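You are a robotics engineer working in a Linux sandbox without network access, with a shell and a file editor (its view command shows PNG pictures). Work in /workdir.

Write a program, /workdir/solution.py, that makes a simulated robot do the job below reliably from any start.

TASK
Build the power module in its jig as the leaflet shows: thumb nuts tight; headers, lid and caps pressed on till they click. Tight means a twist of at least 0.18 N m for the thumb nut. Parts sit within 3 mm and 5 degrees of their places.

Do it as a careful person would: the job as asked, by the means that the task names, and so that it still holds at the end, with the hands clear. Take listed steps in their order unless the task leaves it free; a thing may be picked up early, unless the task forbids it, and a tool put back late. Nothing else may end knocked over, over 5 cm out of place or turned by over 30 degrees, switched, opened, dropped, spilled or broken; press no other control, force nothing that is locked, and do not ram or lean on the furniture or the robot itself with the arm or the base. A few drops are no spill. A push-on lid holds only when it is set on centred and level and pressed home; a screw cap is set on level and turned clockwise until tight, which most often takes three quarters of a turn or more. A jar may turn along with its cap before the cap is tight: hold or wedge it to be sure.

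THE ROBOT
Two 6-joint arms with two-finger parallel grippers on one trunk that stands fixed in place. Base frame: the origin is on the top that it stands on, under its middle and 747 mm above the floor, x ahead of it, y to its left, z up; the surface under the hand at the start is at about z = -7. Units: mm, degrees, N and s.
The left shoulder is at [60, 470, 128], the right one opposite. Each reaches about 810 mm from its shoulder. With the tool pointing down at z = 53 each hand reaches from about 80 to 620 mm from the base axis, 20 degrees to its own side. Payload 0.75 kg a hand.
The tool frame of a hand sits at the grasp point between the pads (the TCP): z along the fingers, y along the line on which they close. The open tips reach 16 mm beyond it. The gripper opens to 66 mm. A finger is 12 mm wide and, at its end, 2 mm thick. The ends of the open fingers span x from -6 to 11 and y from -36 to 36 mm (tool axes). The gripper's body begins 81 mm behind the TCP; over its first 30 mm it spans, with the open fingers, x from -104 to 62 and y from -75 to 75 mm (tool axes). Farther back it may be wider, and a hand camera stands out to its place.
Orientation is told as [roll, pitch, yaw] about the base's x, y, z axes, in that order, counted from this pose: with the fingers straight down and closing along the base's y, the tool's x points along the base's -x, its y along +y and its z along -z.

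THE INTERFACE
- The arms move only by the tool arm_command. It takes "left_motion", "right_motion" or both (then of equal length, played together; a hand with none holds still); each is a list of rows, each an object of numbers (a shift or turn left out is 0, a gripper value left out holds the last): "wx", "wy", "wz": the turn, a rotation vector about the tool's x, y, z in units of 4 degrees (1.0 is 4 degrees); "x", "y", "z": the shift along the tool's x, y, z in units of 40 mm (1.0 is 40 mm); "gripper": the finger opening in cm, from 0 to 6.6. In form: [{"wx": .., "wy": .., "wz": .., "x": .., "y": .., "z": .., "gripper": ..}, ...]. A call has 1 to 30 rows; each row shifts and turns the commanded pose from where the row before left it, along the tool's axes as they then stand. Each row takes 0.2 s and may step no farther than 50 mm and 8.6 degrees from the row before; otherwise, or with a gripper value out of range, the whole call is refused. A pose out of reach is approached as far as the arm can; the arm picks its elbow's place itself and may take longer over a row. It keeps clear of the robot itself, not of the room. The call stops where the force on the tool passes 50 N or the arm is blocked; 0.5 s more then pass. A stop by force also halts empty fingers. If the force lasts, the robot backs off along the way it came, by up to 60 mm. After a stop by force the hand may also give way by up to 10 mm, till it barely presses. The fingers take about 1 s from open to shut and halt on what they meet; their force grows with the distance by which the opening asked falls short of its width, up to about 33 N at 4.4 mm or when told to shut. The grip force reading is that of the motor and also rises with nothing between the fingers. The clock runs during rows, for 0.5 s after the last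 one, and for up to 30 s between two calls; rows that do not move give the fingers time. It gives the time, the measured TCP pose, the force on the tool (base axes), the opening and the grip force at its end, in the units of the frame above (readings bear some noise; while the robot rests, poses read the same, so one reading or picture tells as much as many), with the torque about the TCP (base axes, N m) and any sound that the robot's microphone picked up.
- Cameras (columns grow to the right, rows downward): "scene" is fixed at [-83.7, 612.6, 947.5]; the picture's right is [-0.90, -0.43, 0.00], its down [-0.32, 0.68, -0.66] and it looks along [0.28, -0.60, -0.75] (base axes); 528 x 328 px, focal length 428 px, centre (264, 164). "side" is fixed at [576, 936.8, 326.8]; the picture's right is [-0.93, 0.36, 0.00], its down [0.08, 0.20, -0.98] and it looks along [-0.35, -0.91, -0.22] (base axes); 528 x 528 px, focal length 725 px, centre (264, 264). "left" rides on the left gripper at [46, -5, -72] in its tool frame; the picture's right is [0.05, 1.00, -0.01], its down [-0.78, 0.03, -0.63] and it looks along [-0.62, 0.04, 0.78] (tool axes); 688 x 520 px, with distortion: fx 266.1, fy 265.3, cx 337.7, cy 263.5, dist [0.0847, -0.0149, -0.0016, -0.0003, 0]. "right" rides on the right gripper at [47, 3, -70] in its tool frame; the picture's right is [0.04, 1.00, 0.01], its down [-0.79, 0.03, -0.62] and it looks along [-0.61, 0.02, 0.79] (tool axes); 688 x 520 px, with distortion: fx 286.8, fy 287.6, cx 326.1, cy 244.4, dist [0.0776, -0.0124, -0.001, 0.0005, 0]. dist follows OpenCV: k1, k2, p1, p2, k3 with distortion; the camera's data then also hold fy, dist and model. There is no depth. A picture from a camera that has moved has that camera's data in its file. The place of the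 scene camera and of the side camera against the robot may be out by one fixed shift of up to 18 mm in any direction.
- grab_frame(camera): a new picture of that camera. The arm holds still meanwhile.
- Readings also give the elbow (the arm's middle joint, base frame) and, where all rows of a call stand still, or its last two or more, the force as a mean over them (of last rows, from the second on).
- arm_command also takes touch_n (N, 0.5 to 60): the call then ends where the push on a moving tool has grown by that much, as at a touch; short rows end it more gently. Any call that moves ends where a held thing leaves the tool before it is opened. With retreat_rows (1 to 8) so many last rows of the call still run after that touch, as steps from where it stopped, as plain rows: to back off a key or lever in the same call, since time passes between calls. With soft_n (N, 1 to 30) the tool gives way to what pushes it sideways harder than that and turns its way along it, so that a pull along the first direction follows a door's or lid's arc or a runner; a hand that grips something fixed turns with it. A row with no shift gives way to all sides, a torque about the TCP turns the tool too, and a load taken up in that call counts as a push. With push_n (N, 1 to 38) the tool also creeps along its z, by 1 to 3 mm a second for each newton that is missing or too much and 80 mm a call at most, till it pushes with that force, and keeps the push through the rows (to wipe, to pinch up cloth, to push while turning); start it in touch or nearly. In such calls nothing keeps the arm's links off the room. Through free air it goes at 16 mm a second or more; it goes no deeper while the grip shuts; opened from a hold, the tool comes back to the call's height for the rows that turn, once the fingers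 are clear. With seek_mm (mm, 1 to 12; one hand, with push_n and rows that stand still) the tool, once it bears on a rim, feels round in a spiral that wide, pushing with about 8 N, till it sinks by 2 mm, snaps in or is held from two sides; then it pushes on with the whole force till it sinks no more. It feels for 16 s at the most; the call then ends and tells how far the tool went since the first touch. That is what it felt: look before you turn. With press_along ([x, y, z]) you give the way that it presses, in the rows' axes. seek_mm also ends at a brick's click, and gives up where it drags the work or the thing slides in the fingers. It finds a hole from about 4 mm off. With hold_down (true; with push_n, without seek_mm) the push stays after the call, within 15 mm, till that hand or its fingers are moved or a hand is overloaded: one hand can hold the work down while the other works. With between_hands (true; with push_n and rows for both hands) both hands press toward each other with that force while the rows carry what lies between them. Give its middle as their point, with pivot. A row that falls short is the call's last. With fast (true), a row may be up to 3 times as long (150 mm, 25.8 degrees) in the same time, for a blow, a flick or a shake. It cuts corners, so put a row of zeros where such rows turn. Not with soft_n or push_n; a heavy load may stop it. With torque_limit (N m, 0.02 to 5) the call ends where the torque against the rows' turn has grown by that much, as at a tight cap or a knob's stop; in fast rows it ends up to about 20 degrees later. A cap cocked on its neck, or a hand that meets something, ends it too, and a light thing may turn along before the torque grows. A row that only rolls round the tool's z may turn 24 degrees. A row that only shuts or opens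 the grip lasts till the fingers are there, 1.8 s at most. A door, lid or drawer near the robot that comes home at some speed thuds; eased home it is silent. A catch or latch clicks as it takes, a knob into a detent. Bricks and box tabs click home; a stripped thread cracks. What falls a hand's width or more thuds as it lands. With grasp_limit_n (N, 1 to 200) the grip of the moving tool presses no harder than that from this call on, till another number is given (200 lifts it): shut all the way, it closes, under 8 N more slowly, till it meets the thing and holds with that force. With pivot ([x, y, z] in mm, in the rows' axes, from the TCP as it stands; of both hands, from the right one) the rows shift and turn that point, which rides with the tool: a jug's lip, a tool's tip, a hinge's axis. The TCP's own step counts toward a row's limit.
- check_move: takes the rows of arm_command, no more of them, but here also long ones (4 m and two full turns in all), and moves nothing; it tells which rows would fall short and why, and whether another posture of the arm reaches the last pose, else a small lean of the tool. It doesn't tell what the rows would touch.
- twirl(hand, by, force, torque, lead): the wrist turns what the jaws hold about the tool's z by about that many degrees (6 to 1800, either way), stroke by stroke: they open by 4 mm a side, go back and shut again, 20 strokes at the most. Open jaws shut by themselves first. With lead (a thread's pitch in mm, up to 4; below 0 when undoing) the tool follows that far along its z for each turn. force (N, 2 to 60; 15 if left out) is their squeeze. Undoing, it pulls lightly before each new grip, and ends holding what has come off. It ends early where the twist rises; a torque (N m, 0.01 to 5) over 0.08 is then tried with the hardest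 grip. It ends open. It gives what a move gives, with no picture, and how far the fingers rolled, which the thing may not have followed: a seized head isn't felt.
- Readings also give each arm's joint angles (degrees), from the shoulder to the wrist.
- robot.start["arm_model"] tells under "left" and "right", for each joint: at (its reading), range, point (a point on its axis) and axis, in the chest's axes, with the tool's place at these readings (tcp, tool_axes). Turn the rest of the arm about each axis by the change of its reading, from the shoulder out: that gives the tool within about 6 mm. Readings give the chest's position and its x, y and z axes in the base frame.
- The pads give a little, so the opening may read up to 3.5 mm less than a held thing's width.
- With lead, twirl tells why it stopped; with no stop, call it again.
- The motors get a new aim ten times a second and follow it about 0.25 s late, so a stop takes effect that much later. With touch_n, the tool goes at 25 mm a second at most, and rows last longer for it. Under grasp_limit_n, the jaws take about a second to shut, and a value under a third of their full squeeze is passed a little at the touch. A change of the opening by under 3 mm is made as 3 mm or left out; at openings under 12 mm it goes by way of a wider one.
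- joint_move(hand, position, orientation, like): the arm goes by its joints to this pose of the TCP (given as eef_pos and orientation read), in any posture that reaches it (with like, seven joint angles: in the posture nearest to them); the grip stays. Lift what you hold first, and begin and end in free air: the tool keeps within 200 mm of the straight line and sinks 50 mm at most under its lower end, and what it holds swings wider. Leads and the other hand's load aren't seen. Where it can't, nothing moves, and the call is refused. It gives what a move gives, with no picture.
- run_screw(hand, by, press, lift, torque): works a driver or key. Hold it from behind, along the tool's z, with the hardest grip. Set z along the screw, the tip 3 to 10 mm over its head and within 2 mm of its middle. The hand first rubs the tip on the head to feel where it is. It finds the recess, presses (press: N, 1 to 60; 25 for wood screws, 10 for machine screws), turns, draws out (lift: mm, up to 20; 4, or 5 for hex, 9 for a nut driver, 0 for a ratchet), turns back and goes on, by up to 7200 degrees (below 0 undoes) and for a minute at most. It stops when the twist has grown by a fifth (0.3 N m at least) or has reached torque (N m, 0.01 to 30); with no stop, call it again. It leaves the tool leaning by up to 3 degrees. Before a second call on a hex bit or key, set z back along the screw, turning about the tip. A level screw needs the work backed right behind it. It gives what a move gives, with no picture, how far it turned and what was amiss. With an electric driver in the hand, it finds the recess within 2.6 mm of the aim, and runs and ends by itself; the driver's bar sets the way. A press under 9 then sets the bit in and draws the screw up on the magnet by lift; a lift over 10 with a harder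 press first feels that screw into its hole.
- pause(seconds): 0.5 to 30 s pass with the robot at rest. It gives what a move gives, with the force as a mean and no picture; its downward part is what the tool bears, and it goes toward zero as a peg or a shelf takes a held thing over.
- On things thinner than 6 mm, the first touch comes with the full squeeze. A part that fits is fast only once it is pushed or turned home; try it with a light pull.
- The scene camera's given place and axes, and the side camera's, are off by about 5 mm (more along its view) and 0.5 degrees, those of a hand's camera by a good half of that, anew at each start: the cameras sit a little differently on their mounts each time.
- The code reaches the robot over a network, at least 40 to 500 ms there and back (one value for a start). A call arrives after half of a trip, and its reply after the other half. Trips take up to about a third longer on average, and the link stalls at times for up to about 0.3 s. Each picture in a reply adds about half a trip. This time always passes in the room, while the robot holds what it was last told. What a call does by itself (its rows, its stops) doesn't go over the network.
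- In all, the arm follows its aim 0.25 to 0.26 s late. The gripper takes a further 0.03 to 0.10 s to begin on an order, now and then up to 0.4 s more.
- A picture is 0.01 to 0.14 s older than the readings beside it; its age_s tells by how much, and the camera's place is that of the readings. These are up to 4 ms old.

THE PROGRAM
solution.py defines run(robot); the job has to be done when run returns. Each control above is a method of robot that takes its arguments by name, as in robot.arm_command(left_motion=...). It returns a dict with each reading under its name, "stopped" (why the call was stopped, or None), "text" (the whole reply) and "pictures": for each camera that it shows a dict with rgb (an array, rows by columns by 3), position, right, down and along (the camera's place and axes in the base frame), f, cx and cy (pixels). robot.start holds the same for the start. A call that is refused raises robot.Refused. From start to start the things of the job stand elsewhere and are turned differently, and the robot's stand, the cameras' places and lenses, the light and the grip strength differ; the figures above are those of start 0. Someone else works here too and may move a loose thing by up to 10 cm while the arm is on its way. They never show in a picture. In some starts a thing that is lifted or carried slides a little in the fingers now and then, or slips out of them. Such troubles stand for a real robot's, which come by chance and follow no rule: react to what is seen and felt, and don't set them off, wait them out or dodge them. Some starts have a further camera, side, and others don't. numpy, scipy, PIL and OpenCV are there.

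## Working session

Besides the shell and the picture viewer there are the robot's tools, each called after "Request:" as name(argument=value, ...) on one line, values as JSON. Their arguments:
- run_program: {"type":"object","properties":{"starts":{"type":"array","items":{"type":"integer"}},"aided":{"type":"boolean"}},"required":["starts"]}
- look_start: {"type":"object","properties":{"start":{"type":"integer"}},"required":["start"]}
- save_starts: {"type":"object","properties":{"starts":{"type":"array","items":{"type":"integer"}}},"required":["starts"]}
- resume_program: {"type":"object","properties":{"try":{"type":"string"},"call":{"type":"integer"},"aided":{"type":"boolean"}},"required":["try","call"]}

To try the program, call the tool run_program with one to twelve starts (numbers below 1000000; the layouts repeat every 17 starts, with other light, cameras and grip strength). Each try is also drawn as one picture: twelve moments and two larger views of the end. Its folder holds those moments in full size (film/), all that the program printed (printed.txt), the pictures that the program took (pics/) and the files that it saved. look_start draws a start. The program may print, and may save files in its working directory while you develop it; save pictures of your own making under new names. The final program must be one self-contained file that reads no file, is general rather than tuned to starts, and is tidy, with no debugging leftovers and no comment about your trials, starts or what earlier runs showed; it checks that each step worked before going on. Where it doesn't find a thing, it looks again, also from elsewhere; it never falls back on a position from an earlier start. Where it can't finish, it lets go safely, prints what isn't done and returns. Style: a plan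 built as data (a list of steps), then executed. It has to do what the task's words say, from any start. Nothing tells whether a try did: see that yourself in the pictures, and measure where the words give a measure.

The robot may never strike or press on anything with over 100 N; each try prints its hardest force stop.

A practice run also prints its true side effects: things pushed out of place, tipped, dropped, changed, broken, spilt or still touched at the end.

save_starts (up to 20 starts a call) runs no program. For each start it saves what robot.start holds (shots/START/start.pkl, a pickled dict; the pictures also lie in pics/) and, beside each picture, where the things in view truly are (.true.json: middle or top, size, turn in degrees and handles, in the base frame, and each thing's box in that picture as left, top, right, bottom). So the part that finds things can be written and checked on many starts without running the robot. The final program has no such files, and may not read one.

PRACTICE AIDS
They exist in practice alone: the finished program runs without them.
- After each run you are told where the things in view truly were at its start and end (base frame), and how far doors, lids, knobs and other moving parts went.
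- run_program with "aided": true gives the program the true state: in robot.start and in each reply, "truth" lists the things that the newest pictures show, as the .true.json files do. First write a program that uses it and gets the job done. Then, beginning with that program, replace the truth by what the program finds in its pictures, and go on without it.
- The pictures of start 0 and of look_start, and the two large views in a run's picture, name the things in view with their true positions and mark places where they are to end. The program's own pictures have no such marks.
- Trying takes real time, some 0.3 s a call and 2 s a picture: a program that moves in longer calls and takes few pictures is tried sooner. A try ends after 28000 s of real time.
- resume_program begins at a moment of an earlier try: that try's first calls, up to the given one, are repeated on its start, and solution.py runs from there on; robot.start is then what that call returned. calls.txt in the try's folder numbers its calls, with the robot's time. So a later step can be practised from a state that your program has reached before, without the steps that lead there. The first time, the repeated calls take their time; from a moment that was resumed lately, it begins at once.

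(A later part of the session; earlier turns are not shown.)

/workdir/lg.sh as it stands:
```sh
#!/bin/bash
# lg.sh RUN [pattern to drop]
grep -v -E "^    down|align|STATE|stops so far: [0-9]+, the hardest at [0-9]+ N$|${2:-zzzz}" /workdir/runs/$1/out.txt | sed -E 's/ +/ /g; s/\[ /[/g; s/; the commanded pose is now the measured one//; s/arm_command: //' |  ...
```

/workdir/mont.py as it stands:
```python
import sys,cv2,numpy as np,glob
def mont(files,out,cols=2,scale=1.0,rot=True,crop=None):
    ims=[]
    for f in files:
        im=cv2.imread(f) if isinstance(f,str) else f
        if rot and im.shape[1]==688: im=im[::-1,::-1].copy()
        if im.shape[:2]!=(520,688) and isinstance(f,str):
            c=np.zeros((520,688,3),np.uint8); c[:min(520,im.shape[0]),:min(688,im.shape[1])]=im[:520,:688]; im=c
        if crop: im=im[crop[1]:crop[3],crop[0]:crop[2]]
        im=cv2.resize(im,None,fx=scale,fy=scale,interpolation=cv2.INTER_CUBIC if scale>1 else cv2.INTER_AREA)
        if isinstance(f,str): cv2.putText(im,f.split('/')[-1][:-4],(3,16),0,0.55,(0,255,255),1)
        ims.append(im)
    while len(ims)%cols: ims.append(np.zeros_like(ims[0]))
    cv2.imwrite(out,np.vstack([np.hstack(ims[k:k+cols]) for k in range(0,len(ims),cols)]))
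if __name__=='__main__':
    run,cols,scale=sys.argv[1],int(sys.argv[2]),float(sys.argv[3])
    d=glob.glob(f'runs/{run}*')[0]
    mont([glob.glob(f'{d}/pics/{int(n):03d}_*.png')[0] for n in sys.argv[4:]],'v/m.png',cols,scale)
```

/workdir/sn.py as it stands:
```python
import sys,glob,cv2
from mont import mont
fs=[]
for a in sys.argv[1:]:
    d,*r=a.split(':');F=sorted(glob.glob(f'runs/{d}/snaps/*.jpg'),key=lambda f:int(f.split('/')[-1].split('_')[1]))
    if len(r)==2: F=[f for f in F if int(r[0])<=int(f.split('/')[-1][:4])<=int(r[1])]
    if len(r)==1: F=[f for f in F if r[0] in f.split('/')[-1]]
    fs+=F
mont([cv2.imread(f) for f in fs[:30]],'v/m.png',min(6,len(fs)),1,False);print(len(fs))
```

```bash
cd /workdir && cat src/82_looking.py src/75_finding.py
```

```text
# ---------------------------------------------------------------- looking closely, and searching

def nearest_arm(bench, point):
    return min(bench.arms, key=lambda arm: np.linalg.norm(arm.base[:3, 3] - point) - 60 * (arm is bench.busy))


def close_look(bench, arm, part, count=2):
    """Pictures of a part from near by, each from another side."""
    size, pictures = np.linalg.norm(part.shape.high - part.shape.low), []
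    postures = bench.viewpoints(arm, part.middle, 110 + size * np.array([.5, 1.2, 1.2]) + [0, 0, 70], (0, 20, 40), around(8))
    sides = (arm.tool_at(postures) @ arm.eye)[:, :3, 3] - part.middle
    if arm.opening < 60:
        arm.grip(66)
    for _ in range(min(count, len(postures))):
        apart = np.min([0 * sides[:, 0] + .9] + [angle_between(sides, old.camera[:3, 3] - part.middle) for old in pictures], 0)
        bench.travel(arm, postures[np.argmin(abs(postures - arm.joints).max(1) + np.linalg.norm(sides, axis=1) / 50 - 4 * apart)])
        pictures.append(arm.photograph())
    return pictures


def search(bench, name):
    """Looks for a missing part round where it was lost and, unless another will do for now, all over the bench."""
    near = [(part.middle, distance) for part in bench.lost if part.name == name for distance in (200, 280)][-2:]
    survey = [(np.array([x, y * sign, 0]), distance) for distance in (220, 300) for sign in BOTH for x, y in SURVEY]
    for index, (target, distance) in enumerate(near + survey):
        if name not in bench.missing() or index >= len(near) and bench.loose(name):
            return
        target = np.r_[target[:2], bench.top]
        arm = nearest_arm(bench, target)
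        arm.grip(66)
        pictures = [look_down(bench, arm, target, distance, slants) for slants in ((0, 15, 30), (25, 40))]
        discover(bench, list(filter(None, pictures)))


def rest_on_floor(bench, part):
    """Takes out a small error in a loose part's height, by setting it on what lies under it."""
    skin = apply(part.place, part.shape.skin)
    lowest = skin[skin[:, 2] < skin[:, 2].min() + 1.5]
    floor = max(bench.floor(point, 0) for point in lowest[::1 + len(lowest) // 6])
    gap = lowest[:, 2].mean() - floor
    if abs(gap) < 2:
        part.place = shift(-.7 * gap * Z) @ part.place


def pins_shown(picture, face, scale):
    """How clearly a header's end face shows its row of four pins."""
    colours = picture.colours_at(sheet(face, 14.4 * scale, 4.2 * scale, .18 * scale))
    colours = cv2.GaussianBlur(np.nan_to_num(colours), (1, 0), sigmaX=.1, sigmaY=2.5)
    colours -= cv2.blur(colours, (20, 1))
    ripple = np.linalg.norm((colours * np.exp(2j * np.pi * np.arange(colours.shape[1]) / 20)[:, None]).mean(1), axis=1)
    return (1.41 * ripple ** 2 / (np.linalg.norm(colours.std(1), axis=1) + .01)).max()


def top_shown(picture, part, end, scale):
    """How clearly a picture shows the top of a header or cap at this end; sure from 2 on."""
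    view = View(picture, picture.camera)
    seen, reverse = [fit(part.shape, place, [view], (1, 1, .5, 1, 1, 2), (4, 3, 2)) for place in (end, end @ part.flip)]
    if part.name == 'cap':
        return 1.2 + 10 * (seen.score - reverse.score)
    return pins_shown(picture, seen.place @ shift(part.shape.high * Z), scale)


def check_ends(bench, arm, part):
    """Looks at a part's ends, and turns its model round if its top is at the other one."""
    ends, signs = (part.place, part.place @ part.flip), [1.2, 1.2]
    postures = bench.viewpoints(arm, part.middle, (115, 135, 160), (0, 35, 50), around(16), 12)
    eyes = (arm.tool_at(postures) @ arm.eye)[:, :3, 3]
    others = [*bench.fixtures.values(), *bench.neighbours(part)]
    for index, end in enumerate(ends):
        face = end @ shift(part.shape.high * Z)
        askew = angle_between(eyes - face[:3, 3], face[:3, 2])
        effort = np.linalg.norm(eyes - face[:3, 3], axis=1) / 40 + 4 * askew + .4 * abs(postures - arm.joints).max(1)
        choice = next((k for k in np.argsort(effort) if askew[k] < 62 * DEG and not hidden_by(others, face[None, :3, 3], eyes[k], 1)[0]), None)
        if choice is not None and max(signs) < 2:
            bench.travel(arm, postures[choice])
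            signs[index] = top_shown(arm.photograph(), part, end, bench.scale)
            snap('end%.1f' % signs[index], DEV['picture'], part.shape, end)  #D
    print('  ends', np.array(signs))  #D
    part.place, part.ends_known = ends[np.argmax(signs)], max(signs) > 2


def inspect(bench, arm, part):
    """Measures a loose part from near by; gives the pictures."""
    pictures = close_look(bench, arm, part)
    views = views_of(bench, part, pictures)
    found = measure(bench, part, views, (3, 3, 2, 5, 5, 8), slide=10)
    if part.name == 'cap' and not part.ends_known:
        part.place = part.place @ part.flip
        found = max(found, measure(bench, part, views, (3, 3, 2, 5, 5, 8), slide=10), key=lambda found: found.score)
    print('  inspect', part.name, robot_n(), round(found.score, 2), len(views), untwist(inv(part.place) @ found.place) / U6)  #D
    for view in views: snap('insp%.2f' % found.score, view.picture, part.shape, found.place)  #D
    if found.score < GOOD_FIT:
        bench.lose(part)
        discover(bench, pictures)
        raise Trouble(f'the {part.name} is not where it was')
    part.place, part.score = found.place, max(found.score, SURE_FIT)
    return pictures


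def aligned_view(bench, picture):
    """The view of a picture, its camera shifted by what the jig and the housing on it tell."""
    view, information, pull = View(picture, picture.camera), np.eye(3), np.zeros(3)
    things = [bench.fixtures['jig']] + bench.neighbours(bench.fixtures['jig'], 130)
    for thing in things:
        if thing.name == 'jig' or thing.name == 'housing' and thing.seated:
            others = [other for other in things if other is not thing]
            found = fit(thing.shape, thing.place, [view], (1.5, 1.5, 1, .01, .01, .01), (4, 3, 2), others)
            print('    align', thing.name, round(found.score, 2), found.count, found.place[:3, 3] - thing.place[:3, 3])  #D
            if found.score > .6:
                information = information + found.information[:3, :3] / 10
                pull += found.information[:3, :3] / 10 @ (thing.place - found.place)[:3, 3]
    return View(picture, shift(np.linalg.solve(information, pull)) @ view.camera, .2)


def look_at_seat(bench, part, seat):
    """Measures a part on the jig; gives how far it is beside and over its seat, and how far it is turned."""
    starts = [part.place] + [shift(height * Z) @ nearest_turn(part, seat) for height in (0, 3, 6)]
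    for arm in sorted(bench.arms, key=lambda arm: arm is not bench.busy):
        views = [aligned_view(bench, picture) for picture in close_look(bench, arm, part)]
        found = max((fit(part.shape, start, views, (2, 2, 4, 4, 4, 3), (6, 4, 3, 2, 2), bench.neighbours(part)) for start in starts),
                    key=lambda found: found.score * found.count / (found.count + 10))
        for view in views: snap('seat%.2f' % found.score, view.picture, part.shape, found.place, view.camera, others=bench.neighbours(part))  #D
        if found.score > .42:
            part.place = found.place
            off = untwist(inv(nearest_turn(part, seat)) @ part.place)
            print('  seat', part.name, robot_n(), round(found.score, 2), found.count, off / U6)  #D
            return np.linalg.norm(off[:2]), off[2], np.linalg.norm(off[3:]) / DEG
    bench.lose(part)
    raise Trouble(f'the {part.name} is not on its seat')
# ---------------------------------------------------------------- finding the parts

Spot = namedtuple('Spot', 'picture colour pixel at radius area hue rank')
WEAK_FIT, GOOD_FIT, SURE_FIT = .45, .52, .65


def hidden_by(things, points, eye, grow=0.):
    return np.any([np.zeros(len(points), bool)] + [thing.hides(points, eye, grow) for thing in things], 0)


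def spots(bench, picture, colour):
    """The patches of a colour that lie on the bench; those seen best have the lowest rank."""
    eye, tall = picture.camera[:3, 3], [thing for name, thing in bench.fixtures.items() if name not in LANDMARKS]
    _, labels, stats, middles = cv2.connectedComponentsWithStats(picture.mask(colour))
    for k in np.flatnonzero(stats[1:, 4] > 40) + 1:
        at, beside, below = picture.on_level(middles[k] + [[0, 0], [1, 0], [0, 1]], bench.top + 10)
        area = stats[k, 4] * abs(np.cross(beside - at, below - at) @ unit(eye - at))
        slant, distance = angle_between(eye - at, Z), np.linalg.norm(eye - at)
        on_bench = -120 < at[0] < 700 and abs(at[1]) < 640 and not hidden_by(tall, at[None], eye)[0]
        if on_bench and area > 60 and slant < 62 * DEG and distance < 480:
            patch = np.uint8(labels == k)
            cut = (cv2.dilate(patch, None) & picture.blind).any()
            hue = hue_of(np.array(cv2.mean(picture.rgb, patch)[:3]) / picture.arm.grey)
            yield Spot(picture, colour, middles[k], at, stats[k, 2:4].max() / 2, area, hue, distance * (1 + slant ** 2 + 2 * cut))


def colour_match(view, part, others):
    """How much more the part's colour shows within its outline than just round it, from -1 to 1."""
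    size, eye = np.linalg.norm(part.shape.high - part.shape.low) + 10, view.camera[:3, 3]
    facing = shift(part.middle) @ turn_onto(Z, eye - part.middle)
    points = sheet(facing, size, size, size / 28).reshape(-1, 3)
    pixels = view.picture.project(apply(inv(view.camera), points))
    points = points + size * unit(points - eye)
    free = ~view.picture.is_blind(pixels) & ~hidden_by(others, points, eye, 1)
    column, row = np.rint(pixels[free]).astype(int).T
    coloured = view.picture.mask(part.kind.colour)[row, column]
    core, body, halo = [part.hides(points[free], eye, grow) for grow in (-.5, 1.5, 5)]
    return coloured[core].sum() / (core.sum() + 1) - coloured[halo & ~body].sum() / ((halo & ~body).sum() + 1)


def views_of(bench, part, pictures, most=4):
    """The few pictures that show a part best, from directions that differ."""
    middle, skin, ranks, chosen = part.middle, apply(part.place, part.shape.skin), {}, []
    for picture in pictures:
        eye, local = picture.camera[:3, 3], apply(inv(picture.camera), skin)
        unseen = (picture.is_blind(picture.project(local)) | (local[:, 2] < 20)).mean()
        slant, distance = angle_between(eye - middle, Z), np.linalg.norm(eye - middle)
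        if unseen < .5 and distance < 480 and slant < 70 * DEG and not hidden_by(bench.fixtures.values(), middle[None] + 4 * Z, eye)[0]:
            ranks[picture] = distance * (1 + slant ** 2 / 3 + 3 * unseen), eye - middle
    while ranks and len(chosen) < most:
        best = min(ranks, key=lambda picture: ranks[picture][0])
        chosen.append(View(best, best.camera, .4))
        ranks = {picture: entry for picture, entry in ranks.items() if angle_between(entry[1], ranks[best][1]) > 12 * DEG}
    return chosen


def measure(bench, part, views, spread=(5, 5, 5, 10, 10, 12), radii=(5, 4, 3, 2, 2), slide=0):
    """Fits a loose part to the views, and rates the fit by edges and colour together."""
    others = bench.neighbours(part)
    found = fit(part.shape, part.place, views, spread, radii, others, slide)
    if part.kind.colour == 'white' or found.score < .4:
        return found._replace(score=found.score ** 1.5)
    match = np.median([colour_match(view, Part(part.name, part.shape, found.place), others) for view in views])
    return found._replace(score=found.score * np.clip(.4 + .7 * match, 0, 1))


def resting_places(bench, name, spot):
    """The places where a part of this kind could rest so as to look like the spot."""
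    kind, shape = KINDS[name], bench.shapes[name]
    coloured = np.multiply(LID_LABEL, bench.scale) if name == 'lid' else shape.middle
    under, beside = bench.floor(spot.at, 0), bench.floor(spot.at, shape.high[0] / 2)
    for rest, floor in itertools.product(kind.rests, {under, beside, min(under, bench.top + 5)}):
        count = 24 if shape.high[0] < 30 else 72
        turns = spin('z', around(count)[:count // kind.symmetry if abs(rest[2, 2]) > .99 else count])
        height = -apply(rest, shape.skin - coloured)[:, 2].min()
        yield shift(spot.picture.on_level(spot.pixel, floor + height)[0]) @ turns @ rest @ shift(-coloured)


def identify(bench, spot, names, pictures):
    """The parts that might explain a spot, each fitted to the pictures."""
    view = View(spot.picture, spot.picture.camera)
    for name in names:
        kind, shape = KINDS[name], bench.shapes[name]
        share = spot.area / np.sort(shape.high - shape.low)[1:].prod()
        least, most = (.07, .9) if kind.colour == 'white' else (.2, 2.6)
        if kind.colour == spot.colour and kind.hues[0] <= spot.hue <= kind.hues[1] and least < share < most:
            edge_field = spot.picture.edge_field(spot.pixel[None], 40 + 3 * spot.radius, 1 + spot.radius / 50)
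            guesses = np.vstack(list(resting_places(bench, name, spot)))
            places = sweep(shape, guesses, view, edge_field, int(3 + spot.radius / 3), 3)
            for place in places + [place @ spin('z', np.pi) for place in places if name == 'housing']:
                first = fit(shape, place, [view], (5, 5, 1.5, 5, 5, 10), (5, 4, 3))
                part = Part(name, shape, first.place)
                views = views_of(bench, part, pictures) if first.score > .4 else []
                if len(views) > 1:
                    part.place, part.score = measure(bench, part, views, slide=7)[:2]
                    yield part


def discover(bench, pictures):
    """Adds to the bench the missing parts that these pictures show."""
    colours, tried = {KINDS[name].colour for name in bench.missing()}, []
    seen = [spot for picture in pictures for colour in colours for spot in spots(bench, picture, colour)]
    for spot in sorted(seen, key=lambda spot: spot.rank):
        alike = [part for part in bench.parts if part.kind.colour == spot.colour and part.score >= SURE_FIT and not part.seated]
        if hidden_by(alike, spot.picture.on_level(spot.pixel, bench.top), spot.picture.camera[:3, 3], 2)[0] \
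                or sum(old.colour == spot.colour and np.linalg.norm(old.at - spot.at) < 20 for old in tried) > 2:
            continue
        tried.append(spot)
        part = max(identify(bench, spot, bench.missing(SURE_FIT), pictures), key=lambda part: part.score, default=None)
        if part and part.score > .35: print('  spot', spot.colour, spot.at, part.name, round(part.score, 2))  #D
        if part and part.score > WEAK_FIT:
            bench.add(part)
```

```bash
cd /workdir && ./lg.sh 024_start42 | tail -70; python3 sn.py 024_start42:625:690
```

```text
 last look #513 0.88 [-0.53 -0.79 -1.34 -0.2 0.25 0.05]
 gripped #518 10.5 of 11.6 32.6 [-0.27 0.01 0.75 -0.09 -0.09 -0.6 ]
 in hand #521 0.83 54 [-0.41 0.11 -0.32] [-0.21 -0.7 -0.04]
 at #528 [0.09 0.06 13.7 0.06 -0. -0.03] [0.8, -1.1, 3.3] -0.1
 at #529 [-0.17 -0.18 8.8 0.06 0. -0.02] [1.4, -1.1, 3.3] 0.0
 at #530 [0.05 -0.16 3.51 0.07 0. 0.09] [1.5, -0.8, 3.2] -0.3
 at #531 [0.13 -0.28 0.71 0.04 -0.09 0.11] [1.4, -1.3, 8.3] 1.9
 seat substrate #539 0.76 68 [-0.04 0.85 0.28 0.79 0.08 0. ]
== 7 set in the substrate (0.0, 6.5, 4)
 inspect substrate #545 0.89 2 [-0.48 0.43 -1.05 -0.32 -0.01 -0.06]
 grasp right 5.5 True leans [15, 15] [541.66 -189.17 16.7 ] [297.96 65.12 26.77]
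 last look #547 0.9 [0.5 -0.92 0.98 -0.07 -0.02 0.05]
 gripped #552 10.5 of 11.6 32.3 [0.03 0.21 1.27 0.13 -0.19 0.13]
 in hand #555 0.86 110 [-0.07 0.06 -0.56] [-0.09 0.4 -0.26]
 at #560 [0.18 0.55 13.21 0.28 -0.18 0.12] [-0.1, 2.6, 3.0] -0.1
 at #561 [0.26 0.52 7.49 0.24 -0.38 0.3 ] [0.3, 2.0, 3.4] -0.8
 at #562 [0.25 0.41 3.32 0.21 -0.28 0.25] [0.0, 2.3, 3.3] -0.0
 at #563 [-0.13 0.63 0. 0.27 -0.17 0.12] [1.1, 3.7, 4.8] 1.5
 seat substrate #571 0.96 68 [-0.7 0.04 0.35 -0.39 0.26 0.19]
== 8 set in the substrate (34.5, 6.5, 4)
 inspect substrate #575 0.89 2 [0.82 0.31 -1.55 -0.08 -0.11 -0.33]
 grasp right 4.2 True leans [7, 8] [299.01 -303.96 21.93] [293.96 31.51 26.77]
 last look #577 0.92 [-0.62 -0.22 1.14 0.05 -0.06 0.38]
 gripped #582 10.5 of 11.6 31.6 [0.66 -0.21 1.05 0.11 0. -0.09]
 in hand #585 0.87 79 [-0.9 0.2 -0.76] [0.17 -0. -0.13]
 at #592 [-0.33 -0.11 13.47 0.19 0.23 -0.16] [-0.5, 1.1, 3.2] -0.5
 at #593 [-0.22 0.12 8.08 0.14 0.09 0.28] [-1.1, 1.2, 2.8] -0.9
 at #594 [-0.47 0.23 3.43 0.07 0.14 0.33] [0.8, 1.6, 2.9] -0.5
 at #595 [-0.59 0.23 -0.58 0.13 0.23 0.36] [0.7, 2.0, 5.9] 0.4
 seat substrate #603 0.82 68 [-0.21 0.39 0.32 -0.11 -0.4 0.1 ]
== 9 set in the blue header (-34.5, -20.4, 12.4)
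 inspect blue header #607 0.7 2 [-0.31 0.38 0.09 -0.11 -0.02 0.12]
 ends [8.15 1.2 ]
 grasp right 16.2 False leans [38, 53] [217.69 -391.64 3.7 ] [400. 100. -1.2]
 last look #611 0.89 [0.04 -0.07 0.26 -0.26 -0.05 0.09]
 gripped #618 16.7 of 17.8 21.7 [0.36 -2.23 0.01 0.65 0.06 -0.78]
 in hand #621 0.81 48 [0.47 0.12 0.08] [-0.05 0.42 0.09]
 set down #626 [-1.24 0.09 -0.05 -0.19 0.28 -0.17]
 inspect blue header #634 0.38 2 [-0.55 -0.32 -0.27 0.13 -0.4 0.22]
 spot blue [405.54 96.31 8.8 ] blue header 0.38
set in the blue header: the blue header is not where it was
RES #634 set in the blue header the blue header is not where it was
 spot blue [401.47 100. 8.8 ] blue header 0.58
 inspect blue header #644 0.35 2 [0.12 0.35 -0.45 0.02 -0.16 -0.49]
set in the blue header: the blue header is not where it was
RES #644 set in the blue header the blue header is not where it was
 spot blue [401.62 100.58 8.8 ] blue header 0.61
 inspect blue header #654 0.48 2 [0.21 0.33 -0.59 0.2 0.01 0.91]
 spot blue [406.48 100.57 8.8 ] blue header 0.48
set in the blue header: the blue header is not where it was
RES #654 set in the blue header the blue header is not where it was
 inspect blue header #659 0.44 2 [0.06 0.11 -0.09 0. -0.02 0.14]
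 spot blue [398.02 95.85 8.8 ] blue header 0.44
set in the blue header: the blue header is not where it was
RES #659 set in the blue header the blue header is not where it was
 spot blue [402.1 100.35 8.8 ] blue header 0.59
 inspect blue header #669 0.43 2 [-0.2 0.17 -0.78 0.26 -0.07 -0.24]
 spot blue [397.94 95.84 8.8 ] blue header 0.43
set in the blue header: the blue header is not where it was
RES #669 set in the blue header the blue header is not where it was
 spot blue [401.73 100.26 8.8 ] blue header 0.58
 inspect blue header #679 0.48 2 [-0.23 -0.14 -0.65 0.07 0.19 0.09]
 spot blue [397.86 95.73 8.8 ] blue header 0.48
set in the blue header: the blue header is not where it was
RES #679 set in the blue header the blue header is not where it was
 inspect blue header #684 0.4 2 [0.07 0.06 0.24 0.13 -0.03 -0.51]
 spot blue [387.42 100.2 8.8 ] blue header 0.4
set in the blue header: the blue header is not where it was
RES #684 set in the blue header the blue header is not where it was
RES gave up at 9 "set in the blue header" went wrong time and again
14
```

```bash
cd /workdir && cat src/30_vision.py
```

```text
# ---------------------------------------------------------------- pictures and model fitting

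class Picture:
    """A hand camera's picture, with the arm's state when it was taken."""

    def __init__(self, raw, arm):
        self.rgb = cv2.GaussianBlur(np.ascontiguousarray(raw['rgb'], np.uint8), (0, 0), .6)
        self.lens = np.array([[raw['f'], 0, raw['cx']], [0, raw.get('fy', raw['f']), raw['cy']], [0, 0, 1]])
        self.distortion = np.array(raw.get('dist', np.zeros(5)), float)
        self.arm, self.opening = arm, arm.opening
        self.joints = (arm.joints + arm.joints_read_at(camera_pose(raw) @ inv(arm.mount))) / 2
        self.blind = self.finger_mask(.7 if arm.calibrated else 7)
        self.masks = {}

    @property
    def camera(self):
        return self.arm.tool_at(self.joints) @ self.arm.eye

    def project(self, points):
        """Pixels of points that are given in the camera's axes."""
        k1, k2, p1, p2 = self.distortion[:4]
        x, y = np.moveaxis(points[..., :2] / np.maximum(points[..., 2:], 1e-3), -1, 0)
        r = np.minimum(x * x + y * y, 4)
        bulge = 1 + k1 * r + k2 * r * r
        bent = np.stack([x * bulge + 2 * p1 * x * y + p2 * (r + 2 * x * x),
                         y * bulge + 2 * p2 * x * y + p1 * (r + 2 * y * y)], -1)
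        return bent * self.lens.diagonal()[:2] + self.lens[:2, 2]

    def on_level(self, pixels, z):
        """Where the rays through these pixels come down to height z; nan where they don't."""
        pixels = np.asarray(pixels, float).reshape(-1, 1, 2)
        flat = cv2.undistortPointsIter(pixels, self.lens, self.distortion, None, None, (3, 20, 1e-6))
        camera = self.camera
        rays = unit(at_height(flat[:, 0], 1)) @ camera[:3, :3].T
        return camera[:3, 3] + rays * (z - camera[2, 3]) / np.where(rays[:, 2:] < -.1, rays[:, 2:], np.nan)

    def finger_mask(self, grow):
        mask = np.pad(np.zeros(np.subtract(self.rgb.shape[:2], 6), np.uint8), 3, constant_values=1)
        corners = finger_corners([15.7, 8, 0, -10, -20, -30, -40, -50, -72], self.opening, grow)
        for finger in self.project(apply(inv(self.arm.eye), corners)):
            for pair in zip(finger, finger[1:]):
                cv2.fillConvexPoly(mask, cv2.convexHull(np.rint(np.vstack(pair)).astype(np.int32)), 1)
        return mask

    def is_blind(self, pixels):
        rows, columns = self.blind.shape
        column, row = np.moveaxis(np.rint(np.clip(pixels, 0, [columns - 1, rows - 1])).astype(int), -1, 0)
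        return self.blind[row, column] > 0

    def colours_at(self, points):
        """The colours at a sheet of points in the base frame; nan where they are out of sight."""
        pixels = self.project(apply(inv(self.camera), points))
        colours = cv2.remap(self.rgb, pixels.astype(np.float32), None, cv2.INTER_LINEAR).astype(np.float32)
        colours[self.is_blind(pixels)] = np.nan
        return colours

    def mask(self, colour):
        """The pixels that are 'warm', 'green', or more 'blue' or 'white' than their surroundings."""
        if colour not in self.masks:
            red, green, blue = cv2.split(self.rgb / np.float32(self.arm.grey))
            if colour == 'warm':
                mask = (red > 1.45 * np.minimum(blue, green) + .05) & (red > .8 * green) & (red > blue)
            elif colour == 'green':
                mask = green > 1.35 * np.maximum(red, blue) + .05
            elif colour == 'blue':
                mask = (blue - red > 1.2 * local_median(blue - red) + .05) & (blue > 1.7 * red + .1) & (blue > 1.25 * green)
            else:
                brightest = np.maximum(np.maximum(red, blue), green)
                level = np.minimum(red, blue)
                mask = (level > np.clip(1.3 * local_median(level), .85, 1.4)) & (level > .7 * brightest)
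            self.masks[colour] = np.packbits(mask & (self.blind == 0), 1)
        return np.unpackbits(self.masks[colour], 1, self.blind.shape[1])

    def edge_field(self, pixels, margin, blur):
        """Round these pixels, the direction of the edge as a doubled angle; near zero where it is plain."""
        (left, top), (right, bottom) = np.maximum([pixels.min(0) - margin, pixels.max(0) + margin], 0).astype(int)
        window = np.s_[top:bottom, left:right]
        gx, gy = [cv2.Sobel(self.rgb[window], cv2.CV_32F, a, 1 - a, scale=1 / 8) for a in (1, 0)]
        a, b = [cv2.transform(product, np.ones((1, 3), np.float32)) for product in (gx * gx - gy * gy, 2 * gx * gy)]
        strength = (self.blind[window] == 0) / (cv2.magnitude(a, b) + 60)
        directions = np.zeros(self.blind.shape + (2,), np.float32)
        directions[window] = cv2.GaussianBlur(np.dstack([a * strength, b * strength]), (0, 0), blur)
        return directions

    def nearest_edges(self, pixels, normals, radius):
        """How far along each normal the likeliest edge lies, how distinct it is (0 to 1), and which way glare shifts it."""
        steps = np.arange(-radius - 1, radius + 1.01, .5)
        lines = pixels[:, None] + steps[:, None] * normals[:, None]
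        aside = normals[:, None, ::-1] * [1, -1]
        profile = sum(cv2.remap(self.rgb, np.float32(lines + k * aside), None, cv2.INTER_CUBIC) / 3
                      for k in (-1, 0, 1))
        slope = np.linalg.norm(profile[:, 3:] - profile[:, :-3], axis=2) / 1.5
        before, peak, after, steps = slope[:, :-2], slope[:, 1:-1], slope[:, 2:], steps[2:-3] + .25
        usable = (peak >= before) & (peak > after) & (peak > 2.5) & ~self.is_blind(lines[:, 2:-3])
        merit = usable * np.sqrt(peak) * np.exp(-.5 * (steps / (.6 * radius)) ** 2)
        line, best = np.arange(len(pixels)), merit.argmax(1)
        before, peak, after = before[line, best], peak[line, best], after[line, best]
        between = np.clip(.25 * (before - after) / np.minimum(before - 2 * peak + after, -1e-6), -.5, .5)
        near, far = profile[line, best], profile[line, best + 5]
        clipped, contrast = np.clip((np.maximum(near, far) - 235) / 15, 0, 1), unit(near - far)
        return steps[best] + between, usable[line, best] * peak ** 2 / (peak ** 2 + 40), (clipped * contrast * abs(contrast)).sum(1)


View = namedtuple('View', 'picture camera slack', defaults=(.01,))
Fit = namedtuple('Fit', 'place score count information')


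def local_median(level):
    coarse = cv2.medianBlur(np.uint8(np.clip(level[::4, ::4] * 100, 0, 255)), 25)
    return cv2.resize(coarse, level.shape[::-1]) / np.float32(100)


def hue_of(rgb):
    """Degrees from -60 (magenta) over 0 (red) and 120 (green) to 300."""
    return (cv2.cvtColor(np.float32(rgb).reshape(1, 1, 3), cv2.COLOR_RGB2HSV)[0, 0, 0] + 60) % 360 - 60


def sheet(place, length, width, step):
    """A sheet of points round a place's origin, in rows as seen from its upper side."""
    x, y = np.meshgrid(np.arange(-length / 2, length / 2, step), np.arange(width / 2, -width / 2, -step))
    return apply(place, np.dstack([x, y, 0 * x]))


def camera_pose(raw):
    left, _, right = np.linalg.svd(np.array([raw['right'], raw['down'], raw['along']]).T)
    pose = shift(raw['position'])
    pose[:3, :3] = left @ right
    return pose


def visible_edges(view, shape, place, others=()):
    """The model's edge points that a view shows, with their pixels and their normals in the picture."""
    eye, to_camera = view.camera[:3, 3], inv(view.camera)
    points, along = shape.seen_from(apply(inv(place), eye))
    points, along = apply(place, points), along @ place[:3, :3].T
    pixels = view.picture.project(apply(to_camera, points))
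    runs = unit(view.picture.project(apply(to_camera, points + .1 * along)) - pixels)
    seen = ~view.picture.is_blind(pixels) & (apply(to_camera, points)[:, 2] > 10)
    for other in others:
        if seen.any():
            seen[seen] = ~other.hides(points[seen] + 1.5 * unit(eye - points[seen]), eye, .3)
    return points[seen], pixels[seen], runs[seen, ::-1] * [1, -1]


def best_slide(edge_field, pixels, normals, reach):
    """The shift in the picture that lays the model's edges best on the edges there, and how well."""
    steps = np.arange(-reach, reach + 1, max(1, reach // 8))
    slides = np.c_[tuple(grid(steps, steps))].astype(int)
    rows, columns = edge_field.shape[:2]
    at = np.clip(np.rint(pixels).astype(int) + slides[:, None], 0, [columns - 1, rows - 1])
    doubled = np.c_[normals[:, 0] ** 2 - normals[:, 1] ** 2, 2 * normals.prod(1)]
    agreement = edge_field.reshape(-1, 2).take(at @ [1, columns], 0).reshape(len(slides), -1) @ doubled.ravel()
    return slides[agreement.argmax()], agreement.max() / (len(pixels) + 10)


def fit(shape, start, views, spread, radii=(4, 3, 2, 2), others=(), slide=0):
    """Moves a model from its start place until its edges lie on those in the views.

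    spread tells how far the start may be out: mm along, and degrees about, the frame's axes.
    Each view has unknowns of its own besides: a shift by about its slack, and how far its glare spreads.
    With slide, each picture is first searched that many pixels around.
    """
    centre, own = apply(start, shape.middle), [0, 1, 2, 6]
    prior = np.diag((np.array(spread) * [1, 1, 1, DEG, DEG, DEG]) ** -2.)
    place, total, slacks = start, np.zeros(6), np.zeros((len(views), 4))
    for radius in radii:
        matches = {}
        for index, view in enumerate(views):
            points, pixels, normals = visible_edges(view, shape, shift(slacks[index, :3]) @ place, others)
            if len(points) < 10:
                continue
            jump = np.zeros(2)
            if slide:
                jump = best_slide(view.picture.edge_field(pixels, slide + 6, max(1, slide / 12)), pixels, normals, slide)[0]
            offset, weight, glare = view.picture.nearest_edges(pixels + jump, normals, radius)
            nudged = view.picture.project(apply(inv(view.camera), points + .01 * np.eye(3)[:, None]))
            slope = 100 * ((nudged - pixels) * normals).sum(2).T
            slope = np.c_[slope, np.cross(points - centre - total[:3], slope), glare]
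            matches[index] = [slope, offset + normals @ jump + slope[:, :3] @ slacks[index, :3], weight, offset - glare * slacks[index, 3]]
        if not matches:
            return Fit(start, 0., 0, prior * 0)
        for _ in range(4):
            information, pull, coupled = prior * 0, -prior @ total, {}
            for index, (slope, offset, weight, error) in matches.items():
                weighted = slope.T * (4 * weight / (1 + (error / (.3 * radius)) ** 2) ** 2)
                block, drive = weighted @ slope, weighted @ offset
                give = np.linalg.inv(block[own][:, own] + np.diag(np.r_[[views[index].slack] * 3, .3] ** -2))
                information = information + block[:6, :6] - block[:6, own] @ give @ block[own, :6]
                pull += drive[:6] - block[:6, own] @ give @ drive[own]
                coupled[index] = give, block, drive
            step = np.linalg.solve(information + prior, pull)
            for index, (give, block, drive) in coupled.items():
                slacks[index] = give @ (drive[own] - block[own, :6] @ step)
                slope, offset = matches[index][:2]
                matches[index][3] = offset - slope[:, :6] @ step - slope[:, own] @ slacks[index]
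        pivot = shift(centre + total[:3])
        place, total, slide = pivot @ twist(step) @ inv(pivot) @ place, total + step, 0
    weight, error = [np.concatenate([match[k] for match in matches.values()]) for k in (2, 3)]
    fit.glare = slacks[:, 3]  #D
    return Fit(place, (weight / (1 + (error / .8) ** 4)).mean(), len(weight), information)


def sweep(shape, guesses, view, edge_field, reach, keep=3):
    """The few guesses that fit a view best, each shifted on its level to where it does."""
    ranked = []
    for place in guesses:
        points, pixels, normals = visible_edges(view, shape, place)
        if len(points) > 15:
            thin = slice(None, None, 1 + len(points) // 120)
            jump, agreement = best_slide(edge_field, pixels[thin], normals[thin], reach)
            ranked.append((agreement, place, points.mean(0), jump))
    best = []
    for _, place, middle, jump in sorted(ranked, key=lambda entry: -entry[0])[:keep]:
        pixel = view.picture.project(apply(inv(view.camera), middle))
        best.append(shift(np.nan_to_num(view.picture.on_level(pixel + jump, middle[2])[0] - middle)) @ place)
    return best
```

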